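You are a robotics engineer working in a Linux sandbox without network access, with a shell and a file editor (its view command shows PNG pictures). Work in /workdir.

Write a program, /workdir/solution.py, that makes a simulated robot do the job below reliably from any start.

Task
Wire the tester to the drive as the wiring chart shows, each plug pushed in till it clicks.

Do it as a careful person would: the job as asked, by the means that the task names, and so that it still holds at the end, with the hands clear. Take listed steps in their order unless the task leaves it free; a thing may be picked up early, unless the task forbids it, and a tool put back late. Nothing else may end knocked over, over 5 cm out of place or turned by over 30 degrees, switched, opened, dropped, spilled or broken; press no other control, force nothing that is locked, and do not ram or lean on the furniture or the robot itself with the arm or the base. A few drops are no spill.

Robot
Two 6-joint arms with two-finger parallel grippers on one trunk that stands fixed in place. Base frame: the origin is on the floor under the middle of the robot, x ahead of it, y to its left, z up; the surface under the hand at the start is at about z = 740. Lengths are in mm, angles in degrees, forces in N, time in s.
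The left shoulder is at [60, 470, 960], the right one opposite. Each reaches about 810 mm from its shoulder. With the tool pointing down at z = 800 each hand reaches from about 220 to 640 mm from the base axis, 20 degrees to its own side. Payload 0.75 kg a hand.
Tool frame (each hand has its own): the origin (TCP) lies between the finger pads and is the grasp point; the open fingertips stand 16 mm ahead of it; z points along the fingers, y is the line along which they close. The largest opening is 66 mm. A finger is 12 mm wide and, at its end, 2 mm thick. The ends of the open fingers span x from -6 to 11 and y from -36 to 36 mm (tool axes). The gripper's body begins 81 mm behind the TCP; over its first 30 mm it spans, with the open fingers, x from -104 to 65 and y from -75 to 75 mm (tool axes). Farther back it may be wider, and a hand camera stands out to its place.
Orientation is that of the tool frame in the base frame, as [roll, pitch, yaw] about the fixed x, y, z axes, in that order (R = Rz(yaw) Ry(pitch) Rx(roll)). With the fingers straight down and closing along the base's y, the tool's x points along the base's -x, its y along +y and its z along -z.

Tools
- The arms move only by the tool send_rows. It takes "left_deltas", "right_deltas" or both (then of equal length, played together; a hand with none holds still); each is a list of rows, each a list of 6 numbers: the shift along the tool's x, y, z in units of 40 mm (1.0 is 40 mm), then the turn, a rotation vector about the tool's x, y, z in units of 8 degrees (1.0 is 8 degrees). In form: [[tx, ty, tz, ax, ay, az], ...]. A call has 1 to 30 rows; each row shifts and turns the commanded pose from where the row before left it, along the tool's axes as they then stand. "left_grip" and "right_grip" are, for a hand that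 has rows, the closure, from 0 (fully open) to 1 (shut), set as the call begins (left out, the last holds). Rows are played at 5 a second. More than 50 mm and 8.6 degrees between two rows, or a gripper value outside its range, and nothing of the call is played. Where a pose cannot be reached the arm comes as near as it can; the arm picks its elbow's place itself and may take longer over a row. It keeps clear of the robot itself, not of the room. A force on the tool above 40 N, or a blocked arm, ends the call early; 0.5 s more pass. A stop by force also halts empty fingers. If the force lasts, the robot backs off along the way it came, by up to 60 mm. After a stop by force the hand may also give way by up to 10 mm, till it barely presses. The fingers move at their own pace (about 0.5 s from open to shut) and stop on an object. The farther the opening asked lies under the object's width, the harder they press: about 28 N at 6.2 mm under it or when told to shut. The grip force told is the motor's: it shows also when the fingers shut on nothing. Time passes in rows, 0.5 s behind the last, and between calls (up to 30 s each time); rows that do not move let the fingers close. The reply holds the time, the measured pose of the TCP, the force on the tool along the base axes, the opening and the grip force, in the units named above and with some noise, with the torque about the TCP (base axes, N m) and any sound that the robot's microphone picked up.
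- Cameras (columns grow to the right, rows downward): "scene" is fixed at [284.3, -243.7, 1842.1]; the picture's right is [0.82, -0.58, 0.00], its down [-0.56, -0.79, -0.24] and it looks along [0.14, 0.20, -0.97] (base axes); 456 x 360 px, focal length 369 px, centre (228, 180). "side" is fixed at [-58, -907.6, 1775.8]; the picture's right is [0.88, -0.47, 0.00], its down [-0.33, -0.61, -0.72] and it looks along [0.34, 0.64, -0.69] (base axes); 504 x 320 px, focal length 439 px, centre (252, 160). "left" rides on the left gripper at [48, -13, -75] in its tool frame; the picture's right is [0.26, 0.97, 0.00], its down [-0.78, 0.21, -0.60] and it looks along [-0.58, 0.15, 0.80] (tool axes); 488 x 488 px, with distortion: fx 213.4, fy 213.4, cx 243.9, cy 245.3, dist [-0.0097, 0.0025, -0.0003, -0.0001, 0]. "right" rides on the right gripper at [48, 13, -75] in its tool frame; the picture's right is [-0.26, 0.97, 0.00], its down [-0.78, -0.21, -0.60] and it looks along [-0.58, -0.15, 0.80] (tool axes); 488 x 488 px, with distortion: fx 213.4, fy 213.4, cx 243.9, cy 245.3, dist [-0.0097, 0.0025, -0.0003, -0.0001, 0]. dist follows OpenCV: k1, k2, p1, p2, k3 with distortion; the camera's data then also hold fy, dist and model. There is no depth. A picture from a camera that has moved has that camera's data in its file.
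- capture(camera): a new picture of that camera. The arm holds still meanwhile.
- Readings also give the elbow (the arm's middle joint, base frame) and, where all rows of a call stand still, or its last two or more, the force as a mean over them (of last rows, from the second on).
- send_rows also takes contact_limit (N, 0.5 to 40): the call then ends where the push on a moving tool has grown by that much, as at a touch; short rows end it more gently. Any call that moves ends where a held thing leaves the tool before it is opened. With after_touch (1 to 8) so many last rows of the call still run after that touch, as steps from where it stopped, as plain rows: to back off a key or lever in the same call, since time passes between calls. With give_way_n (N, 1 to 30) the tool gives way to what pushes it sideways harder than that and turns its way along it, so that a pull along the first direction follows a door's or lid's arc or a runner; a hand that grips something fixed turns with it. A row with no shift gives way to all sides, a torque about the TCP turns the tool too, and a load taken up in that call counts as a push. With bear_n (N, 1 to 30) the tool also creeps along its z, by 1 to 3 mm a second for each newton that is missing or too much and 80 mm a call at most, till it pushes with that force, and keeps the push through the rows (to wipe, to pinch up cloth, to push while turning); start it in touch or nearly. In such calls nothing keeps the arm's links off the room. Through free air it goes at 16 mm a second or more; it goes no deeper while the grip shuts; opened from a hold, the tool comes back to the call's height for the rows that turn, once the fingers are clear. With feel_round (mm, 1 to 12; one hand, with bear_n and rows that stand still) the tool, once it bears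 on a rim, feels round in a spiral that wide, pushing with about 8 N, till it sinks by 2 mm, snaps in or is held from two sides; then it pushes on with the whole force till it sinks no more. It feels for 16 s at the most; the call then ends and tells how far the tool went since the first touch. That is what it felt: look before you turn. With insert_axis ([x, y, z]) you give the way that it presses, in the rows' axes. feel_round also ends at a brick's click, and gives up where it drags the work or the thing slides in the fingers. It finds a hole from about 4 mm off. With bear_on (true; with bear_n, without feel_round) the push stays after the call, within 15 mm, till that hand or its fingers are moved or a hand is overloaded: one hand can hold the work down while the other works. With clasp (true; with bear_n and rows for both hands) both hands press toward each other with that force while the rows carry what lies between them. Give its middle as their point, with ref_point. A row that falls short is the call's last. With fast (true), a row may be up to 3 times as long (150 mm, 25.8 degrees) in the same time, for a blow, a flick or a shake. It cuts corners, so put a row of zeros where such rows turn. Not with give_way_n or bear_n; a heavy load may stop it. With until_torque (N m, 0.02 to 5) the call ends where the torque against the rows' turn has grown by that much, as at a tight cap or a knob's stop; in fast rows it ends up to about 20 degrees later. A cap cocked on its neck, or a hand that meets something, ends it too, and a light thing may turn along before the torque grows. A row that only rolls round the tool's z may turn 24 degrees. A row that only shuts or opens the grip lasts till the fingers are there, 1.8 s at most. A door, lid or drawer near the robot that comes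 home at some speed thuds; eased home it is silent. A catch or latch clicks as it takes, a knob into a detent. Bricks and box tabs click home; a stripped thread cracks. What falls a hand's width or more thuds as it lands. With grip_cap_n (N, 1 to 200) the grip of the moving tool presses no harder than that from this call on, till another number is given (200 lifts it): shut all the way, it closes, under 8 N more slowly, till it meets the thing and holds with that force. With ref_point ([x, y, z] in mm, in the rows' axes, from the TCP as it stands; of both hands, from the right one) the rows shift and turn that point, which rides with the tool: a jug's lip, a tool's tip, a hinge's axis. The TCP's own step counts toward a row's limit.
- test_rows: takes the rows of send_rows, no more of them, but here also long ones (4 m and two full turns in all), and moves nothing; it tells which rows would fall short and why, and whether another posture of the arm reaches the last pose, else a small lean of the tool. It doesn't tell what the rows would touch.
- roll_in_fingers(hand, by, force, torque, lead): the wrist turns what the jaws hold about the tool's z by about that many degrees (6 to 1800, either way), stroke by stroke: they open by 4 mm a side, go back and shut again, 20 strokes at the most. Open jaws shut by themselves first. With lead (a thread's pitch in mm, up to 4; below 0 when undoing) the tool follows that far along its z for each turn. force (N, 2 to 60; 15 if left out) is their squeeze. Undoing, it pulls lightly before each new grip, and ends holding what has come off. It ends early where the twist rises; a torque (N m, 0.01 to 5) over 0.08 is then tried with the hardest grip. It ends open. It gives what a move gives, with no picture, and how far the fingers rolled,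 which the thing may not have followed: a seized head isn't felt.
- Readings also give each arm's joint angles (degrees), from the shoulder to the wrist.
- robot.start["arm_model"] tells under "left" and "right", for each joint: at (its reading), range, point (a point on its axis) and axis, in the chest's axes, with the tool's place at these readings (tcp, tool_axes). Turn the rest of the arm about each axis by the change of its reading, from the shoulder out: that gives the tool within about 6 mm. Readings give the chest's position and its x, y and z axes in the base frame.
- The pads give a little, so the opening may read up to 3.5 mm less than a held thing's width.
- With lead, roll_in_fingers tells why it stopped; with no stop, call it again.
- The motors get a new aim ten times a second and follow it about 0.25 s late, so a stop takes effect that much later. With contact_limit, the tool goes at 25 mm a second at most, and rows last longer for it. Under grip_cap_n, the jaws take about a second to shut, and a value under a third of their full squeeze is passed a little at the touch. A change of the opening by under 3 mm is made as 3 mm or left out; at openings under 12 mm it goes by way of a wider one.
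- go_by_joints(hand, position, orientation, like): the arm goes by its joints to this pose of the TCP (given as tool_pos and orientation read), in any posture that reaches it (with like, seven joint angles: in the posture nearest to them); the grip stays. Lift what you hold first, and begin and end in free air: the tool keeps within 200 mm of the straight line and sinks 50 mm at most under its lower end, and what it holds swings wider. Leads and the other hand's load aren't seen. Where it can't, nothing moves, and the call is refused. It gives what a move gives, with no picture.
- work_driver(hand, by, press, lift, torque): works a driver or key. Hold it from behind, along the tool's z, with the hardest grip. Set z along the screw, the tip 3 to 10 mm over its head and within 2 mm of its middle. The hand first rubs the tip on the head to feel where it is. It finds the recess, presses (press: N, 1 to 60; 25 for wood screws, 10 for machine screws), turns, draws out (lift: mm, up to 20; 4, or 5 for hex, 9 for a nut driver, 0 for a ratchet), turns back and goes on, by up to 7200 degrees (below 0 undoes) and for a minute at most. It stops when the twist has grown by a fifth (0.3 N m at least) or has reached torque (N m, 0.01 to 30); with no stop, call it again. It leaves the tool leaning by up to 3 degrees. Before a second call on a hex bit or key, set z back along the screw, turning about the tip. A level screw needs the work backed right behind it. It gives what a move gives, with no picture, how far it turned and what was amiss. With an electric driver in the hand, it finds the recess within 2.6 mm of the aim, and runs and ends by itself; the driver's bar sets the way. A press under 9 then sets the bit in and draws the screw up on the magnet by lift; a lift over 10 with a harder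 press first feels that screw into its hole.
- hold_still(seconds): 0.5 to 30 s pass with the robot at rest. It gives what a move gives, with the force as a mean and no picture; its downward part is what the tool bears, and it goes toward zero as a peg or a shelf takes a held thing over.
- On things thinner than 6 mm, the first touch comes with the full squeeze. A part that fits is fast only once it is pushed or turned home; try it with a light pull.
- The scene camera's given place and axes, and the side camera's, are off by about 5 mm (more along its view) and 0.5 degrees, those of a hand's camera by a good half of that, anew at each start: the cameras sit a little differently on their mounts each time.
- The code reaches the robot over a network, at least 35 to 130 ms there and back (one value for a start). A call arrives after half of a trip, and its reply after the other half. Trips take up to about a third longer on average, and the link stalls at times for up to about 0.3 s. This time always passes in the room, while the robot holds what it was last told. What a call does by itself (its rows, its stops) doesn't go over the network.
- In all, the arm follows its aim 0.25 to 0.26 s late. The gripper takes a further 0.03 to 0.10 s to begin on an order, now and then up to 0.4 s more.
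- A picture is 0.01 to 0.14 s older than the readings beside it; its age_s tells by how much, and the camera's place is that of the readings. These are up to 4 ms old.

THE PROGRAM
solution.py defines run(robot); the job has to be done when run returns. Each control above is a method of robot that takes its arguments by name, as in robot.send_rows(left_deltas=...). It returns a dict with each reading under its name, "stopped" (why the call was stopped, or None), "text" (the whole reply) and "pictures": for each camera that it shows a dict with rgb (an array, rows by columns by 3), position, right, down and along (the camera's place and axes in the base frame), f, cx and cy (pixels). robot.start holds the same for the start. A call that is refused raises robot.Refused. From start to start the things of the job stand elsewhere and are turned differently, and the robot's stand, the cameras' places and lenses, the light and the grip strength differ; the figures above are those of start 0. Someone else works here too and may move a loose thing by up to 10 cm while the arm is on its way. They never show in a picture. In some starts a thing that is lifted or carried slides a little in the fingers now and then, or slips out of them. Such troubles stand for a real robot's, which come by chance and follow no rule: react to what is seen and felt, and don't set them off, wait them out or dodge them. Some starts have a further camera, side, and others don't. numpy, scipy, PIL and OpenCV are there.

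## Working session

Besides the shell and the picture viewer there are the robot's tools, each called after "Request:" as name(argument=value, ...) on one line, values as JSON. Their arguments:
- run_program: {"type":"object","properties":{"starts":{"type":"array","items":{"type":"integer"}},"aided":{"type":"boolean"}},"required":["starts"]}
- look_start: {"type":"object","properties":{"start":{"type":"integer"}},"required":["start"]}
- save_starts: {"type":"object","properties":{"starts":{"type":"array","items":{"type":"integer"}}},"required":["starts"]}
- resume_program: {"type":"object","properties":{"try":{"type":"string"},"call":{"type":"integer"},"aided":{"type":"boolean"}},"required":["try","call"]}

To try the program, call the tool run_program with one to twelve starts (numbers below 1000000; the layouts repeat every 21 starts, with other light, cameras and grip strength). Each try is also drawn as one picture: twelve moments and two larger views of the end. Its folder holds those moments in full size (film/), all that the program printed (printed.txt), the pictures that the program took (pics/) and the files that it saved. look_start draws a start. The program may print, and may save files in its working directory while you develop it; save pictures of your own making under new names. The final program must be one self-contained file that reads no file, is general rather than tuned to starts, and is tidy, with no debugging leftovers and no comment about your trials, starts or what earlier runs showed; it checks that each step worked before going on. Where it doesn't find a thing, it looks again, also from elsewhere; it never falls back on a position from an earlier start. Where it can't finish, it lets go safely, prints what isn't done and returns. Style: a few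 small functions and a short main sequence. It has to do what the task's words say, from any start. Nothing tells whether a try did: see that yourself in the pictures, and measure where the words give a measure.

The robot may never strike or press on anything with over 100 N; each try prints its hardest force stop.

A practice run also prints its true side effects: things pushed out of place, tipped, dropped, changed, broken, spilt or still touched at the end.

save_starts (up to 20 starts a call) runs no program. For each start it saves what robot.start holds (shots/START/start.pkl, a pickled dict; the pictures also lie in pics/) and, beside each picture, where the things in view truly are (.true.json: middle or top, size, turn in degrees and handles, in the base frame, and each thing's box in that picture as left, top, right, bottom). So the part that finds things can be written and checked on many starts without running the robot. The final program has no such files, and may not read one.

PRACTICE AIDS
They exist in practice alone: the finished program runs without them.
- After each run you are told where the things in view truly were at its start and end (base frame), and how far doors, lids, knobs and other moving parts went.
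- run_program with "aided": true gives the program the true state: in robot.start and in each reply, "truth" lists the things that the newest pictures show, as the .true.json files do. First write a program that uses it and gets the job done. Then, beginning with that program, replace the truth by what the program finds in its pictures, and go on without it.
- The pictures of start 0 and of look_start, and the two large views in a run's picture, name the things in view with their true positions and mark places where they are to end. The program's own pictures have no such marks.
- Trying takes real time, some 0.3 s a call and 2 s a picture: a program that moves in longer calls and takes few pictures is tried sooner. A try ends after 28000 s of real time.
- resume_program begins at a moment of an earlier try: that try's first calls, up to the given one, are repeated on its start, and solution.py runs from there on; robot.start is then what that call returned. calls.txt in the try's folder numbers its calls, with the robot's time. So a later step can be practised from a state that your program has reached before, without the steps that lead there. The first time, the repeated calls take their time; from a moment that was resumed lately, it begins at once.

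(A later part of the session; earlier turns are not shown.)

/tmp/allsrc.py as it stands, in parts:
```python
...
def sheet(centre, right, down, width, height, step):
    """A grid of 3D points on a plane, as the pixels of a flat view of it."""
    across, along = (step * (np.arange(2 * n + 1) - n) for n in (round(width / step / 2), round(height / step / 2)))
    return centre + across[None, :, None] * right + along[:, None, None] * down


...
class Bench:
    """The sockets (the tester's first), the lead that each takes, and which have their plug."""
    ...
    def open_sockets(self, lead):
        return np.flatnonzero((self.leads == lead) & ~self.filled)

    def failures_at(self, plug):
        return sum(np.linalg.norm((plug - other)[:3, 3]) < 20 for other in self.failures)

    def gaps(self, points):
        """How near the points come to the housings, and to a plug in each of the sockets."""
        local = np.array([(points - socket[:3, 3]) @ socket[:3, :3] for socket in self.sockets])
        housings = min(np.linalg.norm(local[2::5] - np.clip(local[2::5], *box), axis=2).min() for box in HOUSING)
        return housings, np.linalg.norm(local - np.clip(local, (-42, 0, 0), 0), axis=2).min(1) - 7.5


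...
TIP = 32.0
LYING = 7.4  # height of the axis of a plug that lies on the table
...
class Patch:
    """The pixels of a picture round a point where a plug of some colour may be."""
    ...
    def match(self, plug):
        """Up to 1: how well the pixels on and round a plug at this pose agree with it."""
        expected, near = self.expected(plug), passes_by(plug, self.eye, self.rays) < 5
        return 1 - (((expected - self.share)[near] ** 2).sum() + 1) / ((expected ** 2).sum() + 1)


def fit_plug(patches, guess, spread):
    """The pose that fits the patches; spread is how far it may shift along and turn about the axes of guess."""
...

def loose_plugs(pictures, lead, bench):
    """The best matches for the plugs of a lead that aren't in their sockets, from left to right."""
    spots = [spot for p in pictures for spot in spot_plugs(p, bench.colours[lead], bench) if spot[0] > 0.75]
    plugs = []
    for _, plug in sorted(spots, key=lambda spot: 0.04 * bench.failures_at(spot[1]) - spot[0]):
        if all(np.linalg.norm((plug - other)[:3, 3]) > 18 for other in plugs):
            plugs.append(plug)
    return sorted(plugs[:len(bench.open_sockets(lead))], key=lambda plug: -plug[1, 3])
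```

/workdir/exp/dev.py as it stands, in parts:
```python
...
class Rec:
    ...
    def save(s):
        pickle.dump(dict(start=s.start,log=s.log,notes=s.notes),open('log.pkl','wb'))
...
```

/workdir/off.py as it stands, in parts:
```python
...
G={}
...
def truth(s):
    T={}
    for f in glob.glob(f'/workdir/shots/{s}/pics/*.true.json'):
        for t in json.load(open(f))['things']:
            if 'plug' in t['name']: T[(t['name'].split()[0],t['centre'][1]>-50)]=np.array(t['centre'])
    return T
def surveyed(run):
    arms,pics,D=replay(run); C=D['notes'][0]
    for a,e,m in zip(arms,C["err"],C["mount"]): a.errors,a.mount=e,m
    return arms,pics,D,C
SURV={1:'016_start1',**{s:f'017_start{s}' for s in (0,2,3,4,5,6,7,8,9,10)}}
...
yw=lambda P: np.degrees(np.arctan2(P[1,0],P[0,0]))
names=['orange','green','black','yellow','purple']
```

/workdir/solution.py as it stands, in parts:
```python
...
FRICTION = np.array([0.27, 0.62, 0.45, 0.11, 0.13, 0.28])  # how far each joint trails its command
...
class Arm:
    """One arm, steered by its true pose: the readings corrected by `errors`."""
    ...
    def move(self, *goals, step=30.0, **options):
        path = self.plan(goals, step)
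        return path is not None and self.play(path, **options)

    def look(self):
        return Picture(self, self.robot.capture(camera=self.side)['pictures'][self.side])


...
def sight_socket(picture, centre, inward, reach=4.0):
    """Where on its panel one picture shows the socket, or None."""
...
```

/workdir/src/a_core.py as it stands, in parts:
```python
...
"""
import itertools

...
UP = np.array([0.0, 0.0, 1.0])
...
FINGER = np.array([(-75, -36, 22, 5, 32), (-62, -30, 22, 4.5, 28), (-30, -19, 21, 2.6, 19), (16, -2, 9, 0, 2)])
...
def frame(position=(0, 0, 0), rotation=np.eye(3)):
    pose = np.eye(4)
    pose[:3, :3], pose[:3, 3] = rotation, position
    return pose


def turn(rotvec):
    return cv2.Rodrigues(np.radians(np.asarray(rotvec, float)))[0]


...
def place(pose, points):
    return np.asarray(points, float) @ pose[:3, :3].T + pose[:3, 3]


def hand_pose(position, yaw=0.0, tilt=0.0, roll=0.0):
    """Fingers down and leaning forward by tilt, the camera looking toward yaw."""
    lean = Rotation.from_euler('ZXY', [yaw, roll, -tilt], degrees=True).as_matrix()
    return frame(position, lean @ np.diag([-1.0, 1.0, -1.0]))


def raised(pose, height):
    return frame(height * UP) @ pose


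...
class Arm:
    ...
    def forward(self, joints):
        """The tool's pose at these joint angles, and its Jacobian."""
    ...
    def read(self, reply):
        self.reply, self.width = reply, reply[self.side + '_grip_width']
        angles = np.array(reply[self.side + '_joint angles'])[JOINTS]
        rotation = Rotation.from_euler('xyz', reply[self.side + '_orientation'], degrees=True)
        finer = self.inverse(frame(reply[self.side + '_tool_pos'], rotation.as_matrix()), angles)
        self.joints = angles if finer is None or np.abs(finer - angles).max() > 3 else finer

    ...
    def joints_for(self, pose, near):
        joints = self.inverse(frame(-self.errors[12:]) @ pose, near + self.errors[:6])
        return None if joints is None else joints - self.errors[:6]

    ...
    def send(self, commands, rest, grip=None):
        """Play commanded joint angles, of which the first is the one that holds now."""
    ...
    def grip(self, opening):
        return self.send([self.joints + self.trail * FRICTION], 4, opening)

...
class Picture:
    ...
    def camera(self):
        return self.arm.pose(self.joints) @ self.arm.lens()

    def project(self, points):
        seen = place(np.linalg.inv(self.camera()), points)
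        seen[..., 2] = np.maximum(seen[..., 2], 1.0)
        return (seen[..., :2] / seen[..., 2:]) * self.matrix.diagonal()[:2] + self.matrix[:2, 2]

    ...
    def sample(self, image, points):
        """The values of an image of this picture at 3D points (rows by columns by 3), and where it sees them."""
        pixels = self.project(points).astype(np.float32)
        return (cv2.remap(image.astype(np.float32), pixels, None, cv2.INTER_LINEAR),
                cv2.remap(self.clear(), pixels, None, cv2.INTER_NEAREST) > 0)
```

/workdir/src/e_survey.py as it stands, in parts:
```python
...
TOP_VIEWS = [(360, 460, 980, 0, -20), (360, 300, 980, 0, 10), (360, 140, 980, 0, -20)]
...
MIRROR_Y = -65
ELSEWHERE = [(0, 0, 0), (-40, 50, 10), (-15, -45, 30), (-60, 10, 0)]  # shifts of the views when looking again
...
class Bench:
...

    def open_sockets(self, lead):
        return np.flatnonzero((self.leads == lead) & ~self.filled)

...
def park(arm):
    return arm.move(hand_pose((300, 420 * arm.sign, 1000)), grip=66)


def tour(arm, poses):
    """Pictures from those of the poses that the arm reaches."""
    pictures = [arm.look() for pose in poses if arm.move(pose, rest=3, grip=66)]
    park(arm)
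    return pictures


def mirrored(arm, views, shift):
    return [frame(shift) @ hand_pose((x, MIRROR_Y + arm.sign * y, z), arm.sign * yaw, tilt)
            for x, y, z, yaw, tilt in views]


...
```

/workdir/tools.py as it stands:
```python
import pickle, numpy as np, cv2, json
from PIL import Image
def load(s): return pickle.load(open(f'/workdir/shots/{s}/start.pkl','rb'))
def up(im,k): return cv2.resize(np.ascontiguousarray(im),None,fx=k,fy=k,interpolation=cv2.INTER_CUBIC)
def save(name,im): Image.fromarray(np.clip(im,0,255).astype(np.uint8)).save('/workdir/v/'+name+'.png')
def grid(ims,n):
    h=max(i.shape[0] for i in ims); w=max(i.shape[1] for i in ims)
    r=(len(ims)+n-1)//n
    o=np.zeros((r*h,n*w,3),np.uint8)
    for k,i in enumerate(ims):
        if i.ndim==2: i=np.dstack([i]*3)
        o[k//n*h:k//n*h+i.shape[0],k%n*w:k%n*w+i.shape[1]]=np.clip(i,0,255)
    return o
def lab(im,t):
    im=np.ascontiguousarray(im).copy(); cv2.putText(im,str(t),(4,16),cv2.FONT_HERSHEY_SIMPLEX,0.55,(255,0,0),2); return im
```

```bash
cd /workdir; cat > src/g_plan.py <<'E'


# ---------------------------------------------------------------- planning

TILTS = (6, 13, 20, 28, 36)                       # how far the fingers lean toward the tip of the plug
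TAKING_ROLLS = (0, -12, 12, -24, 24)              # how far the hand may roll round the plug
SEATING_ROLLS = (0, -12, 12, -24, 24, -36, 36, -45, 45)
OPENING = 24.0
SEATED = 12.0  # how deep the tip goes into a socket
# The gripper's body in the tool frame (from, to): rail, motor and camera.
BODY = [((-22, -77, -102), (22, 77, -73)), ((-118, -40, -130), (-60, 40, -95)), ((22, -35, -100), (65, 35, -73))]

Way = collections.namedtuple('Way', 'cost tilt roll to_plugs')
Job = collections.namedtuple('Job', 'cost arm plug socket tilt taking_roll seating_roll')


@functools.cache
def hand_points():
    """Points on the outside of the gripper, in the tool frame."""
    z = np.arange(16, -75, -6)
    front, back, _, outer = (np.interp(z, FINGER[:, 0], column) for column in FINGER.T[1:])
    fingers = [np.c_[x, side * (OPENING / 2 + outer), z] for x in np.linspace(front, back, 4) for side in (-1, 1)]
    body = [list(itertools.product(*np.linspace(low, high, 9).T[:2], (low[2], high[2]))) for low, high in BODY]
    return np.vstack(fingers + body)


def grip_pose(plug, tilt, roll, height=np.inf):
    """The tool's pose round a plug, with the fingertips at most so far below the plug's axis."""
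    lean, side = np.radians([tilt, abs(roll)])
    depth = ((height - 10 * np.sin(side)) / np.cos(side) - 9 * np.sin(lean)) / np.cos(lean)
    return plug @ hand_pose((0, 0, 0), 0, tilt, roll) @ frame((0, 0, min(depth, 6.0) - 16))


def plug_at(socket, gap):
    """A plug's pose with its tip so far before a socket."""
    return socket @ frame((-TIP - gap, 0, 0))


def posture_cost(arm, pose):
    """Grows as the arm, at this pose, nears a joint's limit or a singular posture."""
    yaw = np.degrees(np.arctan2(-pose[0, 1], pose[1, 1]))
    joints = arm.joints_for(pose, arm.zero + [0, 0, 0, 0, -30, arm.sign * yaw])
    if joints is None or joints[4] < 0:
        return np.inf
    margin = min((joints - arm.limits[:, 0]).min(), (arm.limits[:, 1] - joints).min())
    ease = np.linalg.svd(arm.forward(joints)[1] / np.c_[[np.radians(300)] * 3 + [1] * 3], compute_uv=False)[-1]
    return 2 / margin + (0.14 / ease) ** 2 if margin > 1 and ease > 0.07 else np.inf


def nearness_cost(gap):
    return np.where(gap > 1.5, (5 / np.maximum(gap, 1.5)) ** 2, np.inf)


def ways(arm, bench, plug, rolls, height, retreat):
    """The ways in which an arm can hold a plug at this pose and move by retreat clear of the housings."""
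    for tilt, roll in itertools.product(TILTS, rolls):
        pose = grip_pose(plug, tilt, roll, height)
        to_housings, to_plugs = bench.gaps(np.vstack([place(pose, hand_points()) + shift for shift in retreat]))
        cost = nearness_cost(to_housings) + (roll / rolls[-1] * 1.6) ** 2 + ((tilt - 13) / 25) ** 2
        if cost < np.inf:
            cost += posture_cost(arm, pose)
        if cost < np.inf:
            yield Way(cost, tilt, roll, to_plugs)


def taking_ways(arm, bench, plug):
    return list(ways(arm, bench, plug, TAKING_ROLLS, LYING, np.arange(0, 70, 12)[:, None] * UP))


@functools.cache
def seating_ways(arm, bench, socket):
    pose = bench.sockets[socket]
    return list(ways(arm, bench, plug_at(pose, -SEATED), SEATING_ROLLS, LYING, [0, -20 * pose[:3, 0]]))


def best_job(plug, socket, takings, bench, filled):
    """The cheapest way to bring a plug to a socket with one arm while those sockets are filled."""
    def costs(options):
        return [(way.cost + nearness_cost(way.to_plugs[filled]).sum(), way) for way in options]

    jobs = [Job(first + second, arm, plug, socket, taking.tilt, taking.roll, seating.roll)
            for arm, options in takings.items()
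            for (first, taking), (second, seating) in itertools.product(costs(options), costs(seating_ways(arm, bench, socket)))
            if taking.tilt == seating.tilt]
    return min(jobs, key=lambda job: job.cost, default=Job(np.inf, None, plug, socket, 0, 0, 0))


def next_job(arms, bench, pictures):
    """Of the plugs in view, the job that is easy and stands least in the way of the others, or None."""
    tasks = []
    for lead in range(len(bench.colours)):
        sockets = bench.open_sockets(lead)
        plugs = loose_plugs(pictures, lead, bench) if len(sockets) else []
        if len(plugs) == len(sockets):
            tasks += [(plug, socket, {arm: taking_ways(arm, bench, plug) for arm in arms})
                      for plug, socket in zip(plugs, sockets)]

    def burden(job):
        filled = bench.filled | (np.arange(len(bench.filled)) == job.socket)
        others = sum(min(best_job(*task, bench, filled).cost, 20) for task in tasks if task[1] != job.socket)
        from_sockets = min(np.linalg.norm((job.plug - socket)[:3, 3]) for socket in bench.sockets)
        return others + 1.1 * min(job.cost, 20) + from_sockets / 200 + 2 * bench.failures_at(job.plug)

    jobs = [best_job(*task, bench, bench.filled) for task in tasks]
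    return min((job for job in jobs if job.cost < np.inf), key=burden, default=None)
E
sed -i 's/^import itertools/import collections\nimport functools\nimport itertools/' src/a_core.py
cat > /tmp/d.py <<'E'
from off import *
SC=pickle.load(open('scene.pkl','rb'))
for s in map(int,sys.argv[1:]):
    arms,pics,D,C=surveyed(SURV[s]); t0=time.time()
    bench=Bench(SC[s]['rows'],SC[s]['cols'],np.array([0,1,2,3,4,2,0,4,1,3]))
    P={}
    for f in glob.glob(f'/workdir/shots/{s}/pics/*.true.json'):
        for t in json.load(open(f))['things']:
            if 'plug' in t['name']: P.setdefault(names.index(t['name'].split()[0]),{})[tuple(t['centre'])]=t['yaw']
    loose={}
    for k,v in P.items():
        loose[k]=[]
        for n,(c,y) in enumerate(sorted(v.items(),key=lambda kv:-kv[0][1])):
            yaw=(y+90)%180-(180 if n else 0); loose[k].append(frame([c[0],c[1],bench.table+LYING],turn(yaw*UP))@frame([-3.5,0,0]))
    G['loose_plugs']=lambda pics,lead,b: loose[lead]
    cache={}; tw=taking_ways
    def ctw(arm,b,plug):
        k=(arm.side,plug.tobytes())
        if k not in cache: cache[k]=tw(arm,b,plug)
        return cache[k]
    G['taking_ways']=ctw
    o=[]
    while True:
        job=next_job(arms,bench,[])
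        if job is None: break
        bench.filled[job.socket]=True; lead=bench.leads[job.socket]; loose[lead]=[p for p in loose[lead] if p is not job.plug]
        o.append(f'{job.arm.side[0]}{job.socket}:{job.cost:.1f}({job.tilt},{job.taking_roll},{job.seating_roll})')
    print(s,'%.0fs'%(time.time()-t0),*o)
    for k,v in loose.items():
        for p,so in zip(v,bench.open_sockets(k)): print('   LEFT',names[k],so,p[:3,3],round(yw(p)),'socket',bench.sockets[so][:3,3],[(len(ctw(a,bench,p)),len(seating_ways(a,bench,so))) for a in arms])
E
export OMP_NUM_THREADS=1; (./py /tmp/d.py 0 1 2 3 4 > /tmp/o1 2>&1 &  ./py /tmp/d.py 5 6 7 8 9 10 > /tmp/o2 2>&1; wait); cat /tmp/o1 /tmp/o2
```

```text
0 11s r9:0.7(13,0,0) r8:0.8(13,0,0) l1:3.5(20,-24,0) l0:0.9(13,0,0) l3:1.6(20,-12,0) l4:1.3(20,0,-12) r6:0.7(20,0,0) r7:0.9(20,0,0) r5:0.9(20,0,0) l2:1.0(20,0,0)
1 11s r8:4.5(13,24,0) r9:1.0(13,0,0) r0:2.7(20,-12,24) r7:1.0(13,0,0) l1:1.4(13,0,-12) r6:1.0(13,0,0) l4:3.5(28,0,-36) r3:1.9(20,-12,0) r5:1.6(13,-12,0) r2:1.2(20,0,0)
2 10s r9:0.8(13,0,0) l4:1.4(20,0,0) l1:3.5(13,-24,0) r8:1.6(13,12,0) l3:0.8(20,0,0) l0:0.7(13,0,0) r7:0.8(20,0,0) r5:0.9(20,0,0) l2:1.0(20,0,0)
   LEFT orange 6 [ 529.4  -283.15  747.43] -166 socket [ 550.58 -129.05  783.68] [(0, 1), (0, 25)]
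3 11s r8:2.7(13,12,0) l0:0.7(20,0,0) l1:1.1(13,0,0) r7:0.8(13,0,0) l3:3.5(13,0,-12) r9:6.3(6,24,12) r4:1.7(20,0,12) l2:1.1(20,0,0) r6:0.9(13,0,0) r5:0.9(20,0,0)
4 11s r9:1.0(13,0,0) r8:4.6(13,24,0) l0:1.0(13,0,-12) l1:1.8(13,0,-12) r7:1.0(13,0,0) r6:1.2(13,0,0) r5:1.2(20,0,-12) l4:3.5(28,0,-36) l3:2.2(20,0,-24) l2:1.6(20,0,-12)
5 11s r8:3.8(13,24,0) r9:0.8(13,0,0) l0:0.9(20,0,0) l1:4.2(13,-24,-12) r7:0.8(13,0,0) r6:0.9(13,0,0) r5:0.8(13,0,0) l4:2.7(28,0,-24) l3:1.8(20,0,-24) l2:1.4(20,0,-12)
6 12s r9:2.7(13,12,0) r8:0.9(13,0,0) r4:1.0(20,0,0) l3:1.2(20,0,-12) r7:1.0(13,0,0) r6:0.9(13,0,0) l0:0.8(20,0,0) r5:0.9(13,0,0) l2:1.1(20,0,-12)
   LEFT green 1 [415.48 108.63 747.98] 174 socket [501.51  63.92 785.24] [(0, 26), (0, 8)]
7 12s r9:1.0(13,0,0) l1:1.6(20,-12,0) r8:4.1(20,24,0) r7:0.8(13,0,0) r6:0.8(13,0,0) l0:0.8(20,0,0) r5:0.9(20,0,0) l3:1.4(20,0,-12) l4:2.1(20,0,-24) l2:1.2(20,0,-12)
8 12s l1:3.4(13,-12,-12) r9:1.4(13,0,0) l0:1.0(13,0,-12) r8:0.9(13,0,0) r7:0.9(13,0,0) r6:1.1(13,0,0) l3:2.0(20,0,-24) r4:2.9(28,-12,0) r5:1.4(20,0,0) r2:1.5(20,0,0)
9 10s r8:3.9(13,24,0) l1:0.7(13,0,0) r6:0.7(13,0,0) r7:0.9(13,0,0) l3:0.7(20,0,0) l0:0.8(13,0,0) r5:0.9(20,0,0) l2:1.1(20,0,0)
   LEFT purple 4 [421.41 220.21 747.71] 167 socket [496.74  80.48 784.18] [(0, 24), (0, 11)]
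   LEFT yellow 9 [ 477.17 -202.52  747.71] -155 socket [ 491.47 -259.69  784.67] [(0, 0), (0, 33)]
10 11s r8:4.0(13,24,0) r9:1.0(13,0,0) l3:1.0(20,0,0) l0:0.7(13,0,0) l1:0.8(20,0,0) r6:0.8(13,0,0) r7:1.0(13,0,0) r5:0.9(13,0,0) l2:1.0(20,0,0) l4:1.4(20,0,-12)
```

```bash
cd /workdir; python3 - <<'E'
s=open('/tmp/d.py').read()
s=s.replace("    P={}\n","    P={}; CO={}\n").replace("            if 'plug' in","            if 'lead' in t['name']: CO[names.index(t['name'].split()[0])]=np.array(t['corners'])\n            if 'plug' in")
s=s.replace("yaw=(y+90)%180-(180 if n else 0);","e=min(CO[k],key=lambda e:np.linalg.norm(e-c)); yaw=np.degrees(np.arctan2(c[1]-e[1],c[0]-e[0]));")
open('/tmp/d.py','w').write(s)
E
export OMP_NUM_THREADS=1; (./py /tmp/d.py 2 6 > /tmp/o1 2>&1 &  ./py /tmp/d.py 9 3 > /tmp/o2 2>&1; wait); cat /tmp/o1 /tmp/o2
cat > /tmp/c.py <<'E'
from off import *
SC=pickle.load(open('scene.pkl','rb')); ims=[]
for s,c in ((2,(529,-283)),(9,(477,-202))):
    arms,pics,D,C=surveyed(SURV[s]); tz=np.mean(SC[s]['rows'],(0,1))[2]-44; c=np.array([*c,tz+7])
    near=sorted([p for p in pics if p.sample(p.grey,sheet(c,np.array([0,1,0]),np.array([1,0,0]),60,30,5))[1].all()],key=lambda p:np.linalg.norm(p.camera()[:3,3]-c))
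    for p in near[:3]:
        u=p.project(c).astype(int); im=np.pad(p.rgb,((80,80),(80,80),(0,0)))[u[1]:u[1]+160,u[0]:u[0]+160]; ims.append(up(im[::-1,::-1],2.5))
save('a',grid(ims,3))
E
rm -f v/a.png; ./py /tmp/c.py
```

```text
2 11s l4:1.5(20,0,0) l1:3.5(13,-24,0) r6:3.7(20,24,0) r9:0.8(13,0,0) r8:1.6(13,12,0) l3:0.8(20,0,0) l0:0.7(13,0,0) r7:0.9(20,0,0) r5:1.0(20,0,0) l2:1.0(20,0,0)
6 11s r9:2.7(13,12,0) r8:0.9(13,0,0) r4:1.0(20,0,0) l1:1.4(13,0,0) l3:1.2(20,0,-12) r7:1.0(13,0,0) r6:0.9(13,0,0) l0:0.9(20,0,0) r5:0.9(13,0,0) l2:1.3(20,0,-12)
9 10s l4:1.4(20,-12,0) l1:0.7(13,0,0) r6:0.7(13,0,0) l3:0.8(20,0,0) l0:0.8(13,0,0) r5:0.9(20,0,0) l2:1.1(20,0,0) r8:3.8(13,24,0) r9:11.7(36,24,-12) r7:0.9(13,0,0)
3 12s r8:2.7(13,12,0) l3:2.5(13,0,-12) l1:1.0(13,0,0) l0:0.9(13,0,0) r7:0.8(13,0,0) r4:1.6(20,0,12) r9:7.1(6,24,12) l2:1.1(20,0,0) r6:0.9(13,0,0) r5:0.9(20,0,0)
```

View /workdir/v/a.png

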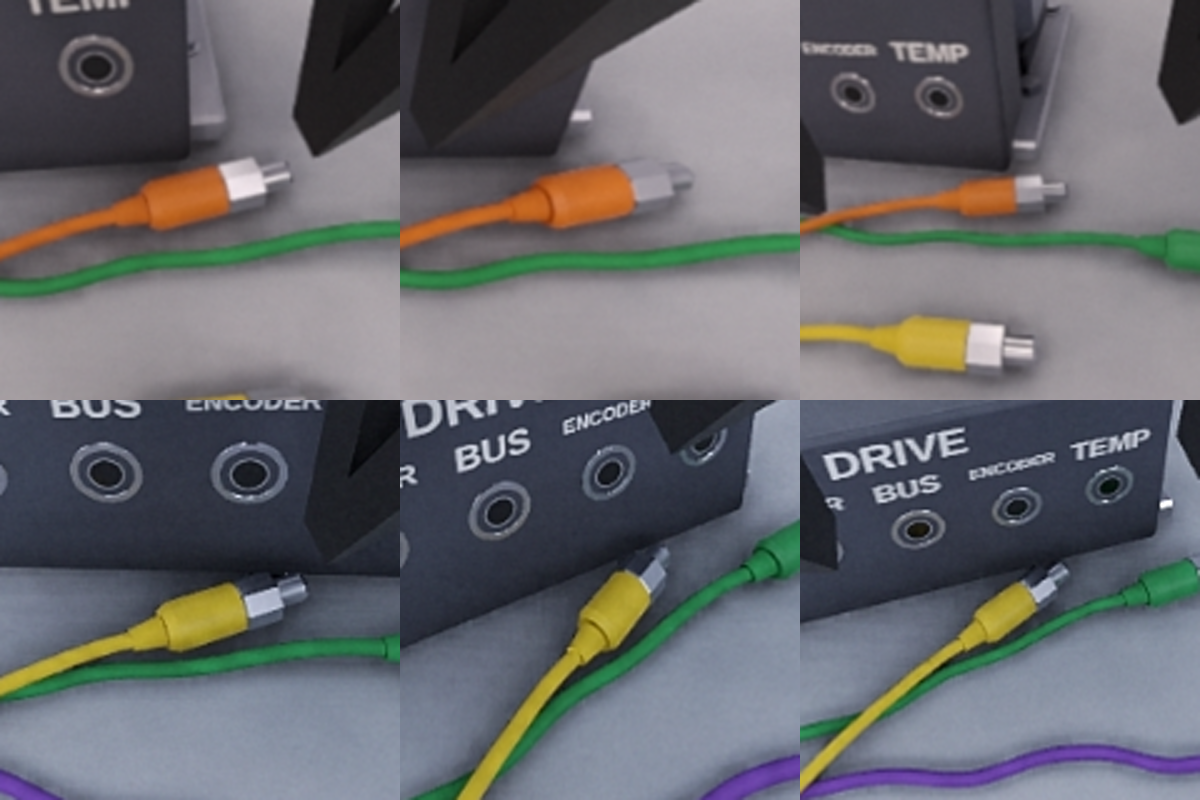

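```bash
cd /workdir; cat > src/h_work.py <<'E'


# ---------------------------------------------------------------- handling

CARRY = 75.0   # how high a plug is lifted
AIMS = [(0, 0), (0, 2), (0, -2), (2, 0), (-2, 0), (0, 4), (0, -4)]  # sideways and up from the socket's middle
MOST_LAG = 6.3  # a joint that lags further counts as blocked


def holds_plug(arm):
    return 12.0 < arm.width < 15.2


def in_fingers(plug):
    """A plug's pose in the tool frame once the fingers have centred it."""
    return frame(plug[:3, 3] * [1, 0, 1], turn([0, np.degrees(np.arctan2(-plug[2, 0], plug[0, 0])), 0]))


def take(job, bench):
    """Look at the plug from two heights and grip it. Returns its pose in the tool frame, or None."""
    arm, plug, patches = job.arm, job.plug, []

    def above(height):
        return raised(grip_pose(plug, job.tilt, job.taking_roll, LYING), height)

    if not arm.move(above(150), rest=0, grip=OPENING):
        return None
    for height, spread in ((70, [5, 5, 0, 0, 0, 8]), (24, [3, 3, 2, 0, 5, 5])):
        if not arm.move(above(height), rest=3):
            return None
        patches.append(Patch(arm.look(), plug[:3, 3], bench.colour(job.socket)))
        plug = fit_plug(patches, plug, spread)
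        trace('hover', plug, patches[-1].match(plug), job, bench)  #DBG
        if patches[-1].match(plug) < 0.7:
            return None
    if not (all(arm.move(above(height), rest=2) for height in (10, 3, 0)) and arm.grip(0)):
        return None
    trace('grip', np.linalg.inv(arm.pose()) @ plug, arm, above(0))  #DBG
    return in_fingers(np.linalg.inv(arm.pose()) @ plug) if holds_plug(arm) else None


def carry(arm, bench, goal):
    """Lift the plug, draw it back from the panels and bring it over the tool pose goal."""
    lifted = raised(arm.pose(), bench.table + CARRY + 12 - arm.pose()[2, 3])
    drawn_back = frame((min(0, bench.sockets[2][0, 3] - 90 - lifted[0, 3]), 0, 0)) @ lifted
    return arm.move(lifted, drawn_back, raised(goal, lifted[2, 3] - goal[2, 3]), step=22) and holds_plug(arm)


def push_home(arm, hold, aim):
    """Push harder and harder while the tip follows the socket's line, till it clicks; then take the load off."""
    command, axis, clicked = arm.joints + arm.trail * FRICTION, aim[:3, 0], False
    for force in range(4, 33, 2):
        tip = place(arm.pose() @ hold, (TIP, 0, 0))
        depth, *aside = (tip - aim[:3, 3]) @ aim[:3, :3]
        joints = arm.joints_for(plug_at(frame(tip, aim[:3, :3]), -0.5) @ np.linalg.inv(hold), arm.joints)
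        if clicked or joints is None or np.hypot(*aside) > 4 or (force > 12 and depth < 2.5) or depth > SEATED + 5:
            break
        strain, sideways = arm.strain(tip, force * axis), arm.strain(tip, np.cross(UP, axis))
        strain -= sideways * (strain[0] - np.clip(strain[0], -MOST_LAG, MOST_LAG)) / sideways[0]
        before, command = command, joints + arm.trail * FRICTION + strain
        done = arm.send([before, command], 3)
        clicked = any(sound in arm.reply['text'] for sound in ('snap', 'click'))
        trace('push', force, arm, hold, aim)  #DBG
        if not done:
            return clicked
    arm.send(np.linspace(command, arm.joints, 4), 2)
    arm.trail = np.zeros(6)
    return clicked


def seat(job, bench, hold):
    """Line the plug up with its socket by sight and push it home; after a miss, try beside that place."""
    arm, socket = job.arm, bench.sockets[job.socket]

    def before(aim, gap):
        return plug_at(aim, gap) @ np.linalg.inv(hold)

    roll = frame(rotation=turn([job.seating_roll, 0, 0]))
    if not carry(arm, bench, before(socket @ roll, 50)):
        return False
    for aside in AIMS:
        if not (arm.move(before(socket @ roll, 30), rest=3) and holds_plug(arm)):
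            return False
        picture = arm.look()
        patch = Patch(picture, place(arm.pose(), hold[:3, 3]), bench.colour(job.socket))
        seen = np.linalg.inv(arm.pose()) @ fit_plug([patch], arm.pose() @ hold, [1.5, 0.5, 1.5, 0, 4, 1])
        mouth = sight_socket(picture, socket[:3, 3], socket[:3, 0], 0.4)
        trace('sight', hold, seen, patch.match(arm.pose() @ seen), mouth, socket, job)  #DBG
        hold = in_fingers(seen)
        aim = frame(socket[:3, 3] if mouth is None else mouth, socket[:3, :3]) @ frame((0, *aside)) @ roll
        if not all(arm.move(before(aim, gap), rest=2) for gap in (16, 9, 4, 1, -2)):
            continue
        trace('touch', aside, arm, hold, aim)  #DBG
        if push_home(arm, hold, aim):
            return True
        arm.move(frame(-16 * socket[:3, 0]) @ arm.pose(), step=5)
    return False


def put_down(arm, bench, hold):
    """Lay the plug on the table, away from the panels and within reach of both arms."""
    spot = frame((bench.sockets[2][0, 3] - 190, MIRROR_Y + 90 * arm.sign, bench.table + LYING + 3), turn(40 * arm.sign * UP))
    goal = spot @ np.linalg.inv(hold)
    return carry(arm, bench, goal) and arm.move(goal, step=15)


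def let_go(arm):
    """Open the fingers a little and draw the hand up and back."""
    arm.grip(OPENING)
    clear = arm.pose() @ frame((0, 0, -25))
    arm.move(clear, raised(clear, 60), step=15) or arm.move(raised(arm.pose(), 85), step=15)
    arm.move(frame((-30, 0, 70)) @ arm.pose(), rest=0)


def do_job(job, bench):
    hold = take(job, bench)
    if hold is not None and seat(job, bench, hold):
        bench.filled[job.socket] = True
    else:
        bench.failures.append(job.plug)
        if hold is not None and holds_plug(job.arm):
            put_down(job.arm, bench, hold)
    let_go(job.arm)


# ---------------------------------------------------------------- main sequence

def run(robot):
    arms = [Arm(robot, 'left'), Arm(robot, 'right')]
    bench = survey(arms)
    if bench is None:
        print("Not done: the sockets or the wiring chart couldn't be made out, so no plug is in.")
        return
    for shift in ELSEWHERE * 6:
        if bench.filled.all():
            break
        pictures = [p for arm in arms for p in tour(arm, mirrored(arm, TOP_VIEWS, shift))]
        job = next_job(arms, bench, pictures)
        trace('job', job, bench)  #DBG
        if job is not None:
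            do_job(job, bench)
            park(job.arm)
    for socket in np.flatnonzero(~bench.filled):
        print(f"Not done: socket {socket % 5 + 1} from the left on the {('tester', 'drive')[socket // 5]} has no plug.")
E
python3 - <<'E'
s=open('/workdir/src/e_survey.py').read()
s=s.replace('''    def open_sockets(self''','''    def colour(self, socket):
        return self.colours[self.leads[socket]]

    def open_sockets(self''')
open('/workdir/src/e_survey.py','w').write(s)
E
cat > exp/dbg.py <<'E'


import pickle, time, traceback
np.set_printoptions(precision=1, suppress=True, linewidth=200)
DBG=dict(log=[],notes=[],lines=[],t0=time.time())
NAMES=['orange','green','black','yellow','purple']
def say(*a):
    l=' '.join(str(x) for x in a); DBG['lines'].append(l); open('trace.txt','a').write(l+'\n')
class Rec:
    def __init__(s, robot): s.r=robot; s.start=robot.start; s.Refused=robot.Refused
    def __getattr__(s,name):
        f=getattr(s.r,name)
        def g(**k):
            r=f(**k); DBG['log'].append((name,k,r))
            ex=[l for l in r['text'].split('\n') if l.startswith(('heard','stopped'))]
            if ex and ex!=['heard: snap']: say('   !! call',len(DBG['log']),' | '.join(ex)[:170])
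            return r
        return g
def ang(P): return np.degrees([np.arctan2(P[1,0],P[0,0]),-np.arcsin(P[2,0])])
def hl(H): return np.array([H[0,3],H[2,3],np.degrees(np.arctan2(H[2,0],-H[0,0]))])
def tru(lead,near):
    for n,k,r in DBG['log'][::-1]:
        if n=='capture':
            T=[t for t in r.get('truth') or [] if t['name']==NAMES[lead]+' plug']
            if not T: return ''
            t=min(T,key=lambda t:np.linalg.norm(np.array(t['centre'])-near)); return f"true-est {np.array(t['centre'])-near} tilt {t['tilt']}"
def trace(tag,*a):
    n=len(DBG['log'])
    if tag=='job':
        j,b=a; DBG['bench']=b
        if j is None: say('no job',b.filled*1); return
        say(f'JOB call {n} t{j.arm.reply["time"]:.0f} {j.arm.side} {NAMES[b.leads[j.socket]]} s{j.socket} cost {j.cost:.1f} tilt {j.tilt} rolls {j.taking_roll} {j.seating_roll} at',j.plug[:3,3],ang(j.plug))
        DBG['notes'].append((n,tag,j._replace(arm=j.arm.side),b.filled.copy()))
    elif tag=='hover':
        P,m,j,b=a; say('  hover',P[:3,3]-j.plug[:3,3],'h%.1f'%(P[2,3]-b.table),ang(P),'%.2f'%m,tru(b.leads[j.socket],place(P,(3.5,0,0)))); DBG['notes'].append((n,tag,P,m))
    elif tag=='grip':
        H,arm,T=a; say('  grip w',arm.width,arm.reply[arm.side+'_finger_force'],'hold',hl(H),'y%.1f'%H[1,3],'err',(arm.pose()-T)[:3,3]); DBG['notes'].append((n,tag,H,arm.joints))
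    elif tag=='sight':
        H,S,m,mouth,so,j=a; say('  sight hold',hl(S)-hl(H),'y%.1f'%S[1,3],'%.2f'%m,'mouth',None if mouth is None else mouth-so[:3,3],tru(DBG['bench'].leads[j.socket],place(j.arm.pose()@S,(3.5,0,0)))); DBG['notes'].append((n,tag,H,S,m,mouth))
    elif tag in('touch','push'):
        f,arm,H,aim=a; t=(place(arm.pose()@H,(TIP,0,0))-aim[:3,3]); DBG['notes'].append((n,tag,f,arm.joints,H,aim))
        F=np.array(arm.reply.get(arm.side+'_mean force',arm.reply[arm.side+'_ft_force']))
        if tag=='touch': say('  touch',f,t); DBG['p']=[]
        else:
            DBG['p'].append('%d:%.1f'%(f,t[0])); DBG['last']=(t,F)
_push=push_home
def push_home(*a):
    r=_push(*a); say('   push',r,*DBG['p'],*DBG.get('last',())); return r
_survey=survey
def survey(arms):
    DBG['arms']=arms; b=_survey(arms)
    if b is not None:
        say('survey calls',len(DBG['log']),'real %.0f'%(time.time()-DBG['t0']),b.leads,b.sockets[0][:3,3],b.sockets[9][:3,3])
        DBG['cal']=dict(err=[a.errors for a in arms],mount=[a.mount for a in arms],bench=dict(b.__dict__),calls=len(DBG['log']))
    return b
_run=run
def run(robot):
    try: _run(Rec(robot))
    except Exception: say(traceback.format_exc()); print(traceback.format_exc()[-600:])
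    finally:
        pickle.dump(dict(start=robot.start,log=DBG['log'],notes=[(n[0],n[1],tuple(n[2]),n[3]) if n[1]=='job' else n for n in DBG['notes']],cal=DBG.get('cal')),open('log.pkl','wb'))
        L=DBG['lines']; print('jobs',sum(l.startswith('JOB') for l in L),'pushes',sum(l.startswith('   push') for l in L),'ok',sum(l.startswith('   push True') for l in L),'events',sum('!!' in l for l in L),'real %.0f'%(time.time()-DBG['t0']))
E
cat > build <<'E'
#!/bin/bash
cd /workdir
if [ "$1" = final ]; then cat src/*.py | grep -v '#DBG' > solution.py; else cat src/*.py exp/dbg.py > solution.py; fi
python3 -m py_compile solution.py && wc -l solution.py
E
chmod +x build; ./build; python3 - <<'E'
import numpy as np,sys
sys.path.insert(0,'/workdir')
from off import *
P=frame((400,100,747),turn(70*UP)); Gp=grip_pose(P,13,12,7.4); H=np.linalg.inv(Gp)@P
print(H); print(in_fingers(H)); print(np.linalg.inv(grip_pose(P,13,0,7.4))@P)
E
```

```text
967 solution.py
[[-0.97  0.05 -0.22  0.  ]
 [ 0.    0.98  0.21  0.  ]
 [ 0.22  0.2  -0.95 12.49]
 [ 0.    0.    0.    1.  ]]
[[-0.97 -0.   -0.22  0.  ]
 [ 0.    1.   -0.    0.  ]
 [ 0.22  0.   -0.97 12.49]
 [ 0.    0.    0.    1.  ]]
[[-0.97 -0.   -0.22  0.  ]
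 [-0.    1.    0.    0.  ]
 [ 0.22 -0.   -0.97 10.48]
 [ 0.    0.    0.    1.  ]]
```

```bash
cd /workdir; wc -l src/*
```

```text
  220 src/a_core.py
   62 src/b_calib.py
  102 src/c_sockets.py
   79 src/d_chart.py
   91 src/e_survey.py
  102 src/f_plugs.py
  105 src/g_plan.py
  144 src/h_work.py
  905 total
```

Request:
run_program(starts=[0,1], aided=true)

```text
start 0: the program ran to its end; ended at 2545 s after 1779 calls; force stops 5, the hardest at 40 N; side effects: none; picture: runs/018_start0/film.png
truly, at the start (base frame, mm): black lead middle [236.0, 20.0, 743.0]; black plug middle [239.0, 327.0, 747.0], turned -180.0 degrees; black plug middle [233.0, -288.0, 747.0], turned -180.0 degrees; purple lead middle [357.0, -129.0, 743.0]; purple plug middle [363.0, 178.0, 747.0], turned 179.0 degrees; purple plug middle [350.0, -437.0, 747.0], turned -2.0 degrees; orange lead middle [398.0, -107.0, 743.0]; orange plug middle [398.0, 200.0, 747.0], turned -180.0 degrees; orange plug middle [398.0, -415.0, 747.0], turned 0.0 degrees; yellow lead middle [451.0, -27.0, 743.0]; yellow plug middle [461.0, 280.0, 747.0], turned 179.0 degrees; yellow plug middle [441.0, -334.0, 747.0], turned -2.0 degrees; green lead middle [480.0, -100.0, 743.0]; green plug middle [490.0, 207.0, 747.0], turned 179.0 degrees; green plug middle [470.0, -408.0, 747.0], turned -2.0 degrees
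truly, at the end (base frame, mm): black lead middle [235.0, 20.0, 743.0]; black plug middle [239.0, 327.0, 748.0], turned -154.0 degrees; black plug middle [237.0, -288.0, 748.0], turned -172.0 degrees; purple lead middle [385.0, -103.0, 754.0]; purple plug middle [527.0, 36.0, 784.0], turned -79.0 degrees; purple plug middle [527.0, -220.0, 784.0], turned 105.0 degrees; orange lead middle [421.0, -16.0, 756.0]; orange plug middle [527.0, 204.0, 784.0], turned 73.0 degrees; orange plug middle [527.0, -178.0, 785.0], turned 121.0 degrees; yellow lead middle [418.0, -107.0, 755.0]; yellow plug middle [527.0, 78.0, 784.0], turned -89.0 degrees; yellow plug middle [527.0, -304.0, 784.0], turned -99.0 degrees; green lead middle [366.0, -104.0, 752.0]; green plug middle [357.0, 43.0, 748.0], turned -134.0 degrees; green plug middle [527.0, -262.0, 785.0], turned 94.0 degrees
Not done: socket 2 from the left on the tester has no plug.
Not done: socket 3 from the left on the tester has no plug.
Not done: socket 1 from the left on the drive has no plug.
jobs 24 pushes 72 ok 7 events 5 real 2859

start 1: the program ran to its end; ended at 2169 s after 1450 calls; force stops 3, the hardest at 40 N; side effects: none; picture: runs/018_start1/film.png
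truly, at the start (base frame, mm): black lead middle [225.0, -228.0, 743.0]; black plug middle [208.0, 79.0, 747.0], turned -176.0 degrees; black plug middle [242.0, -535.0, 747.0], turned -176.0 degrees; purple lead middle [339.0, -109.0, 743.0]; purple plug middle [366.0, 197.0, 747.0], turned 177.0 degrees; purple plug middle [316.0, -416.0, 747.0], turned -5.0 degrees; orange lead middle [373.0, -279.0, 744.0]; orange plug middle [470.0, 3.0, 752.0], turned 136.0 degrees; orange plug middle [355.0, -584.0, 747.0], turned 0.0 degrees; yellow lead middle [402.0, -249.0, 743.0]; yellow plug middle [410.0, 59.0, 747.0], turned 179.0 degrees; yellow plug middle [394.0, -556.0, 747.0], turned -2.0 degrees; green lead middle [471.0, -114.0, 743.0]; green plug middle [471.0, 193.0, 747.0], turned -179.0 degrees; green plug middle [471.0, -422.0, 747.0], turned -1.0 degrees
truly, at the end (base frame, mm): black lead middle [267.0, -189.0, 750.0]; black plug middle [210.0, 76.0, 748.0], turned -105.0 degrees; black plug middle [477.0, -286.0, 786.0], turned -80.0 degrees; purple lead middle [354.0, -188.0, 758.0]; purple plug middle [477.0, -114.0, 785.0], turned 90.0 degrees; purple plug middle [477.0, -369.0, 785.0], turned 86.0 degrees; orange lead middle [369.0, -111.0, 761.0]; orange plug middle [477.0, 54.0, 784.0], turned -88.0 degrees; orange plug middle [476.0, -327.0, 784.0], turned -95.0 degrees; yellow lead middle [368.0, -265.0, 756.0]; yellow plug middle [477.0, -72.0, 784.0], turned 76.0 degrees; yellow plug middle [477.0, -454.0, 785.0], turned 112.0 degrees; green lead middle [384.0, -184.0, 754.0]; green plug middle [477.0, 12.0, 784.0], turned 82.0 degrees; green plug middle [477.0, -412.0, 784.0], turned 92.0 degrees
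Not done: socket 3 from the left on the tester has no plug.
jobs 24 pushes 58 ok 9 events 3 real 2336
```

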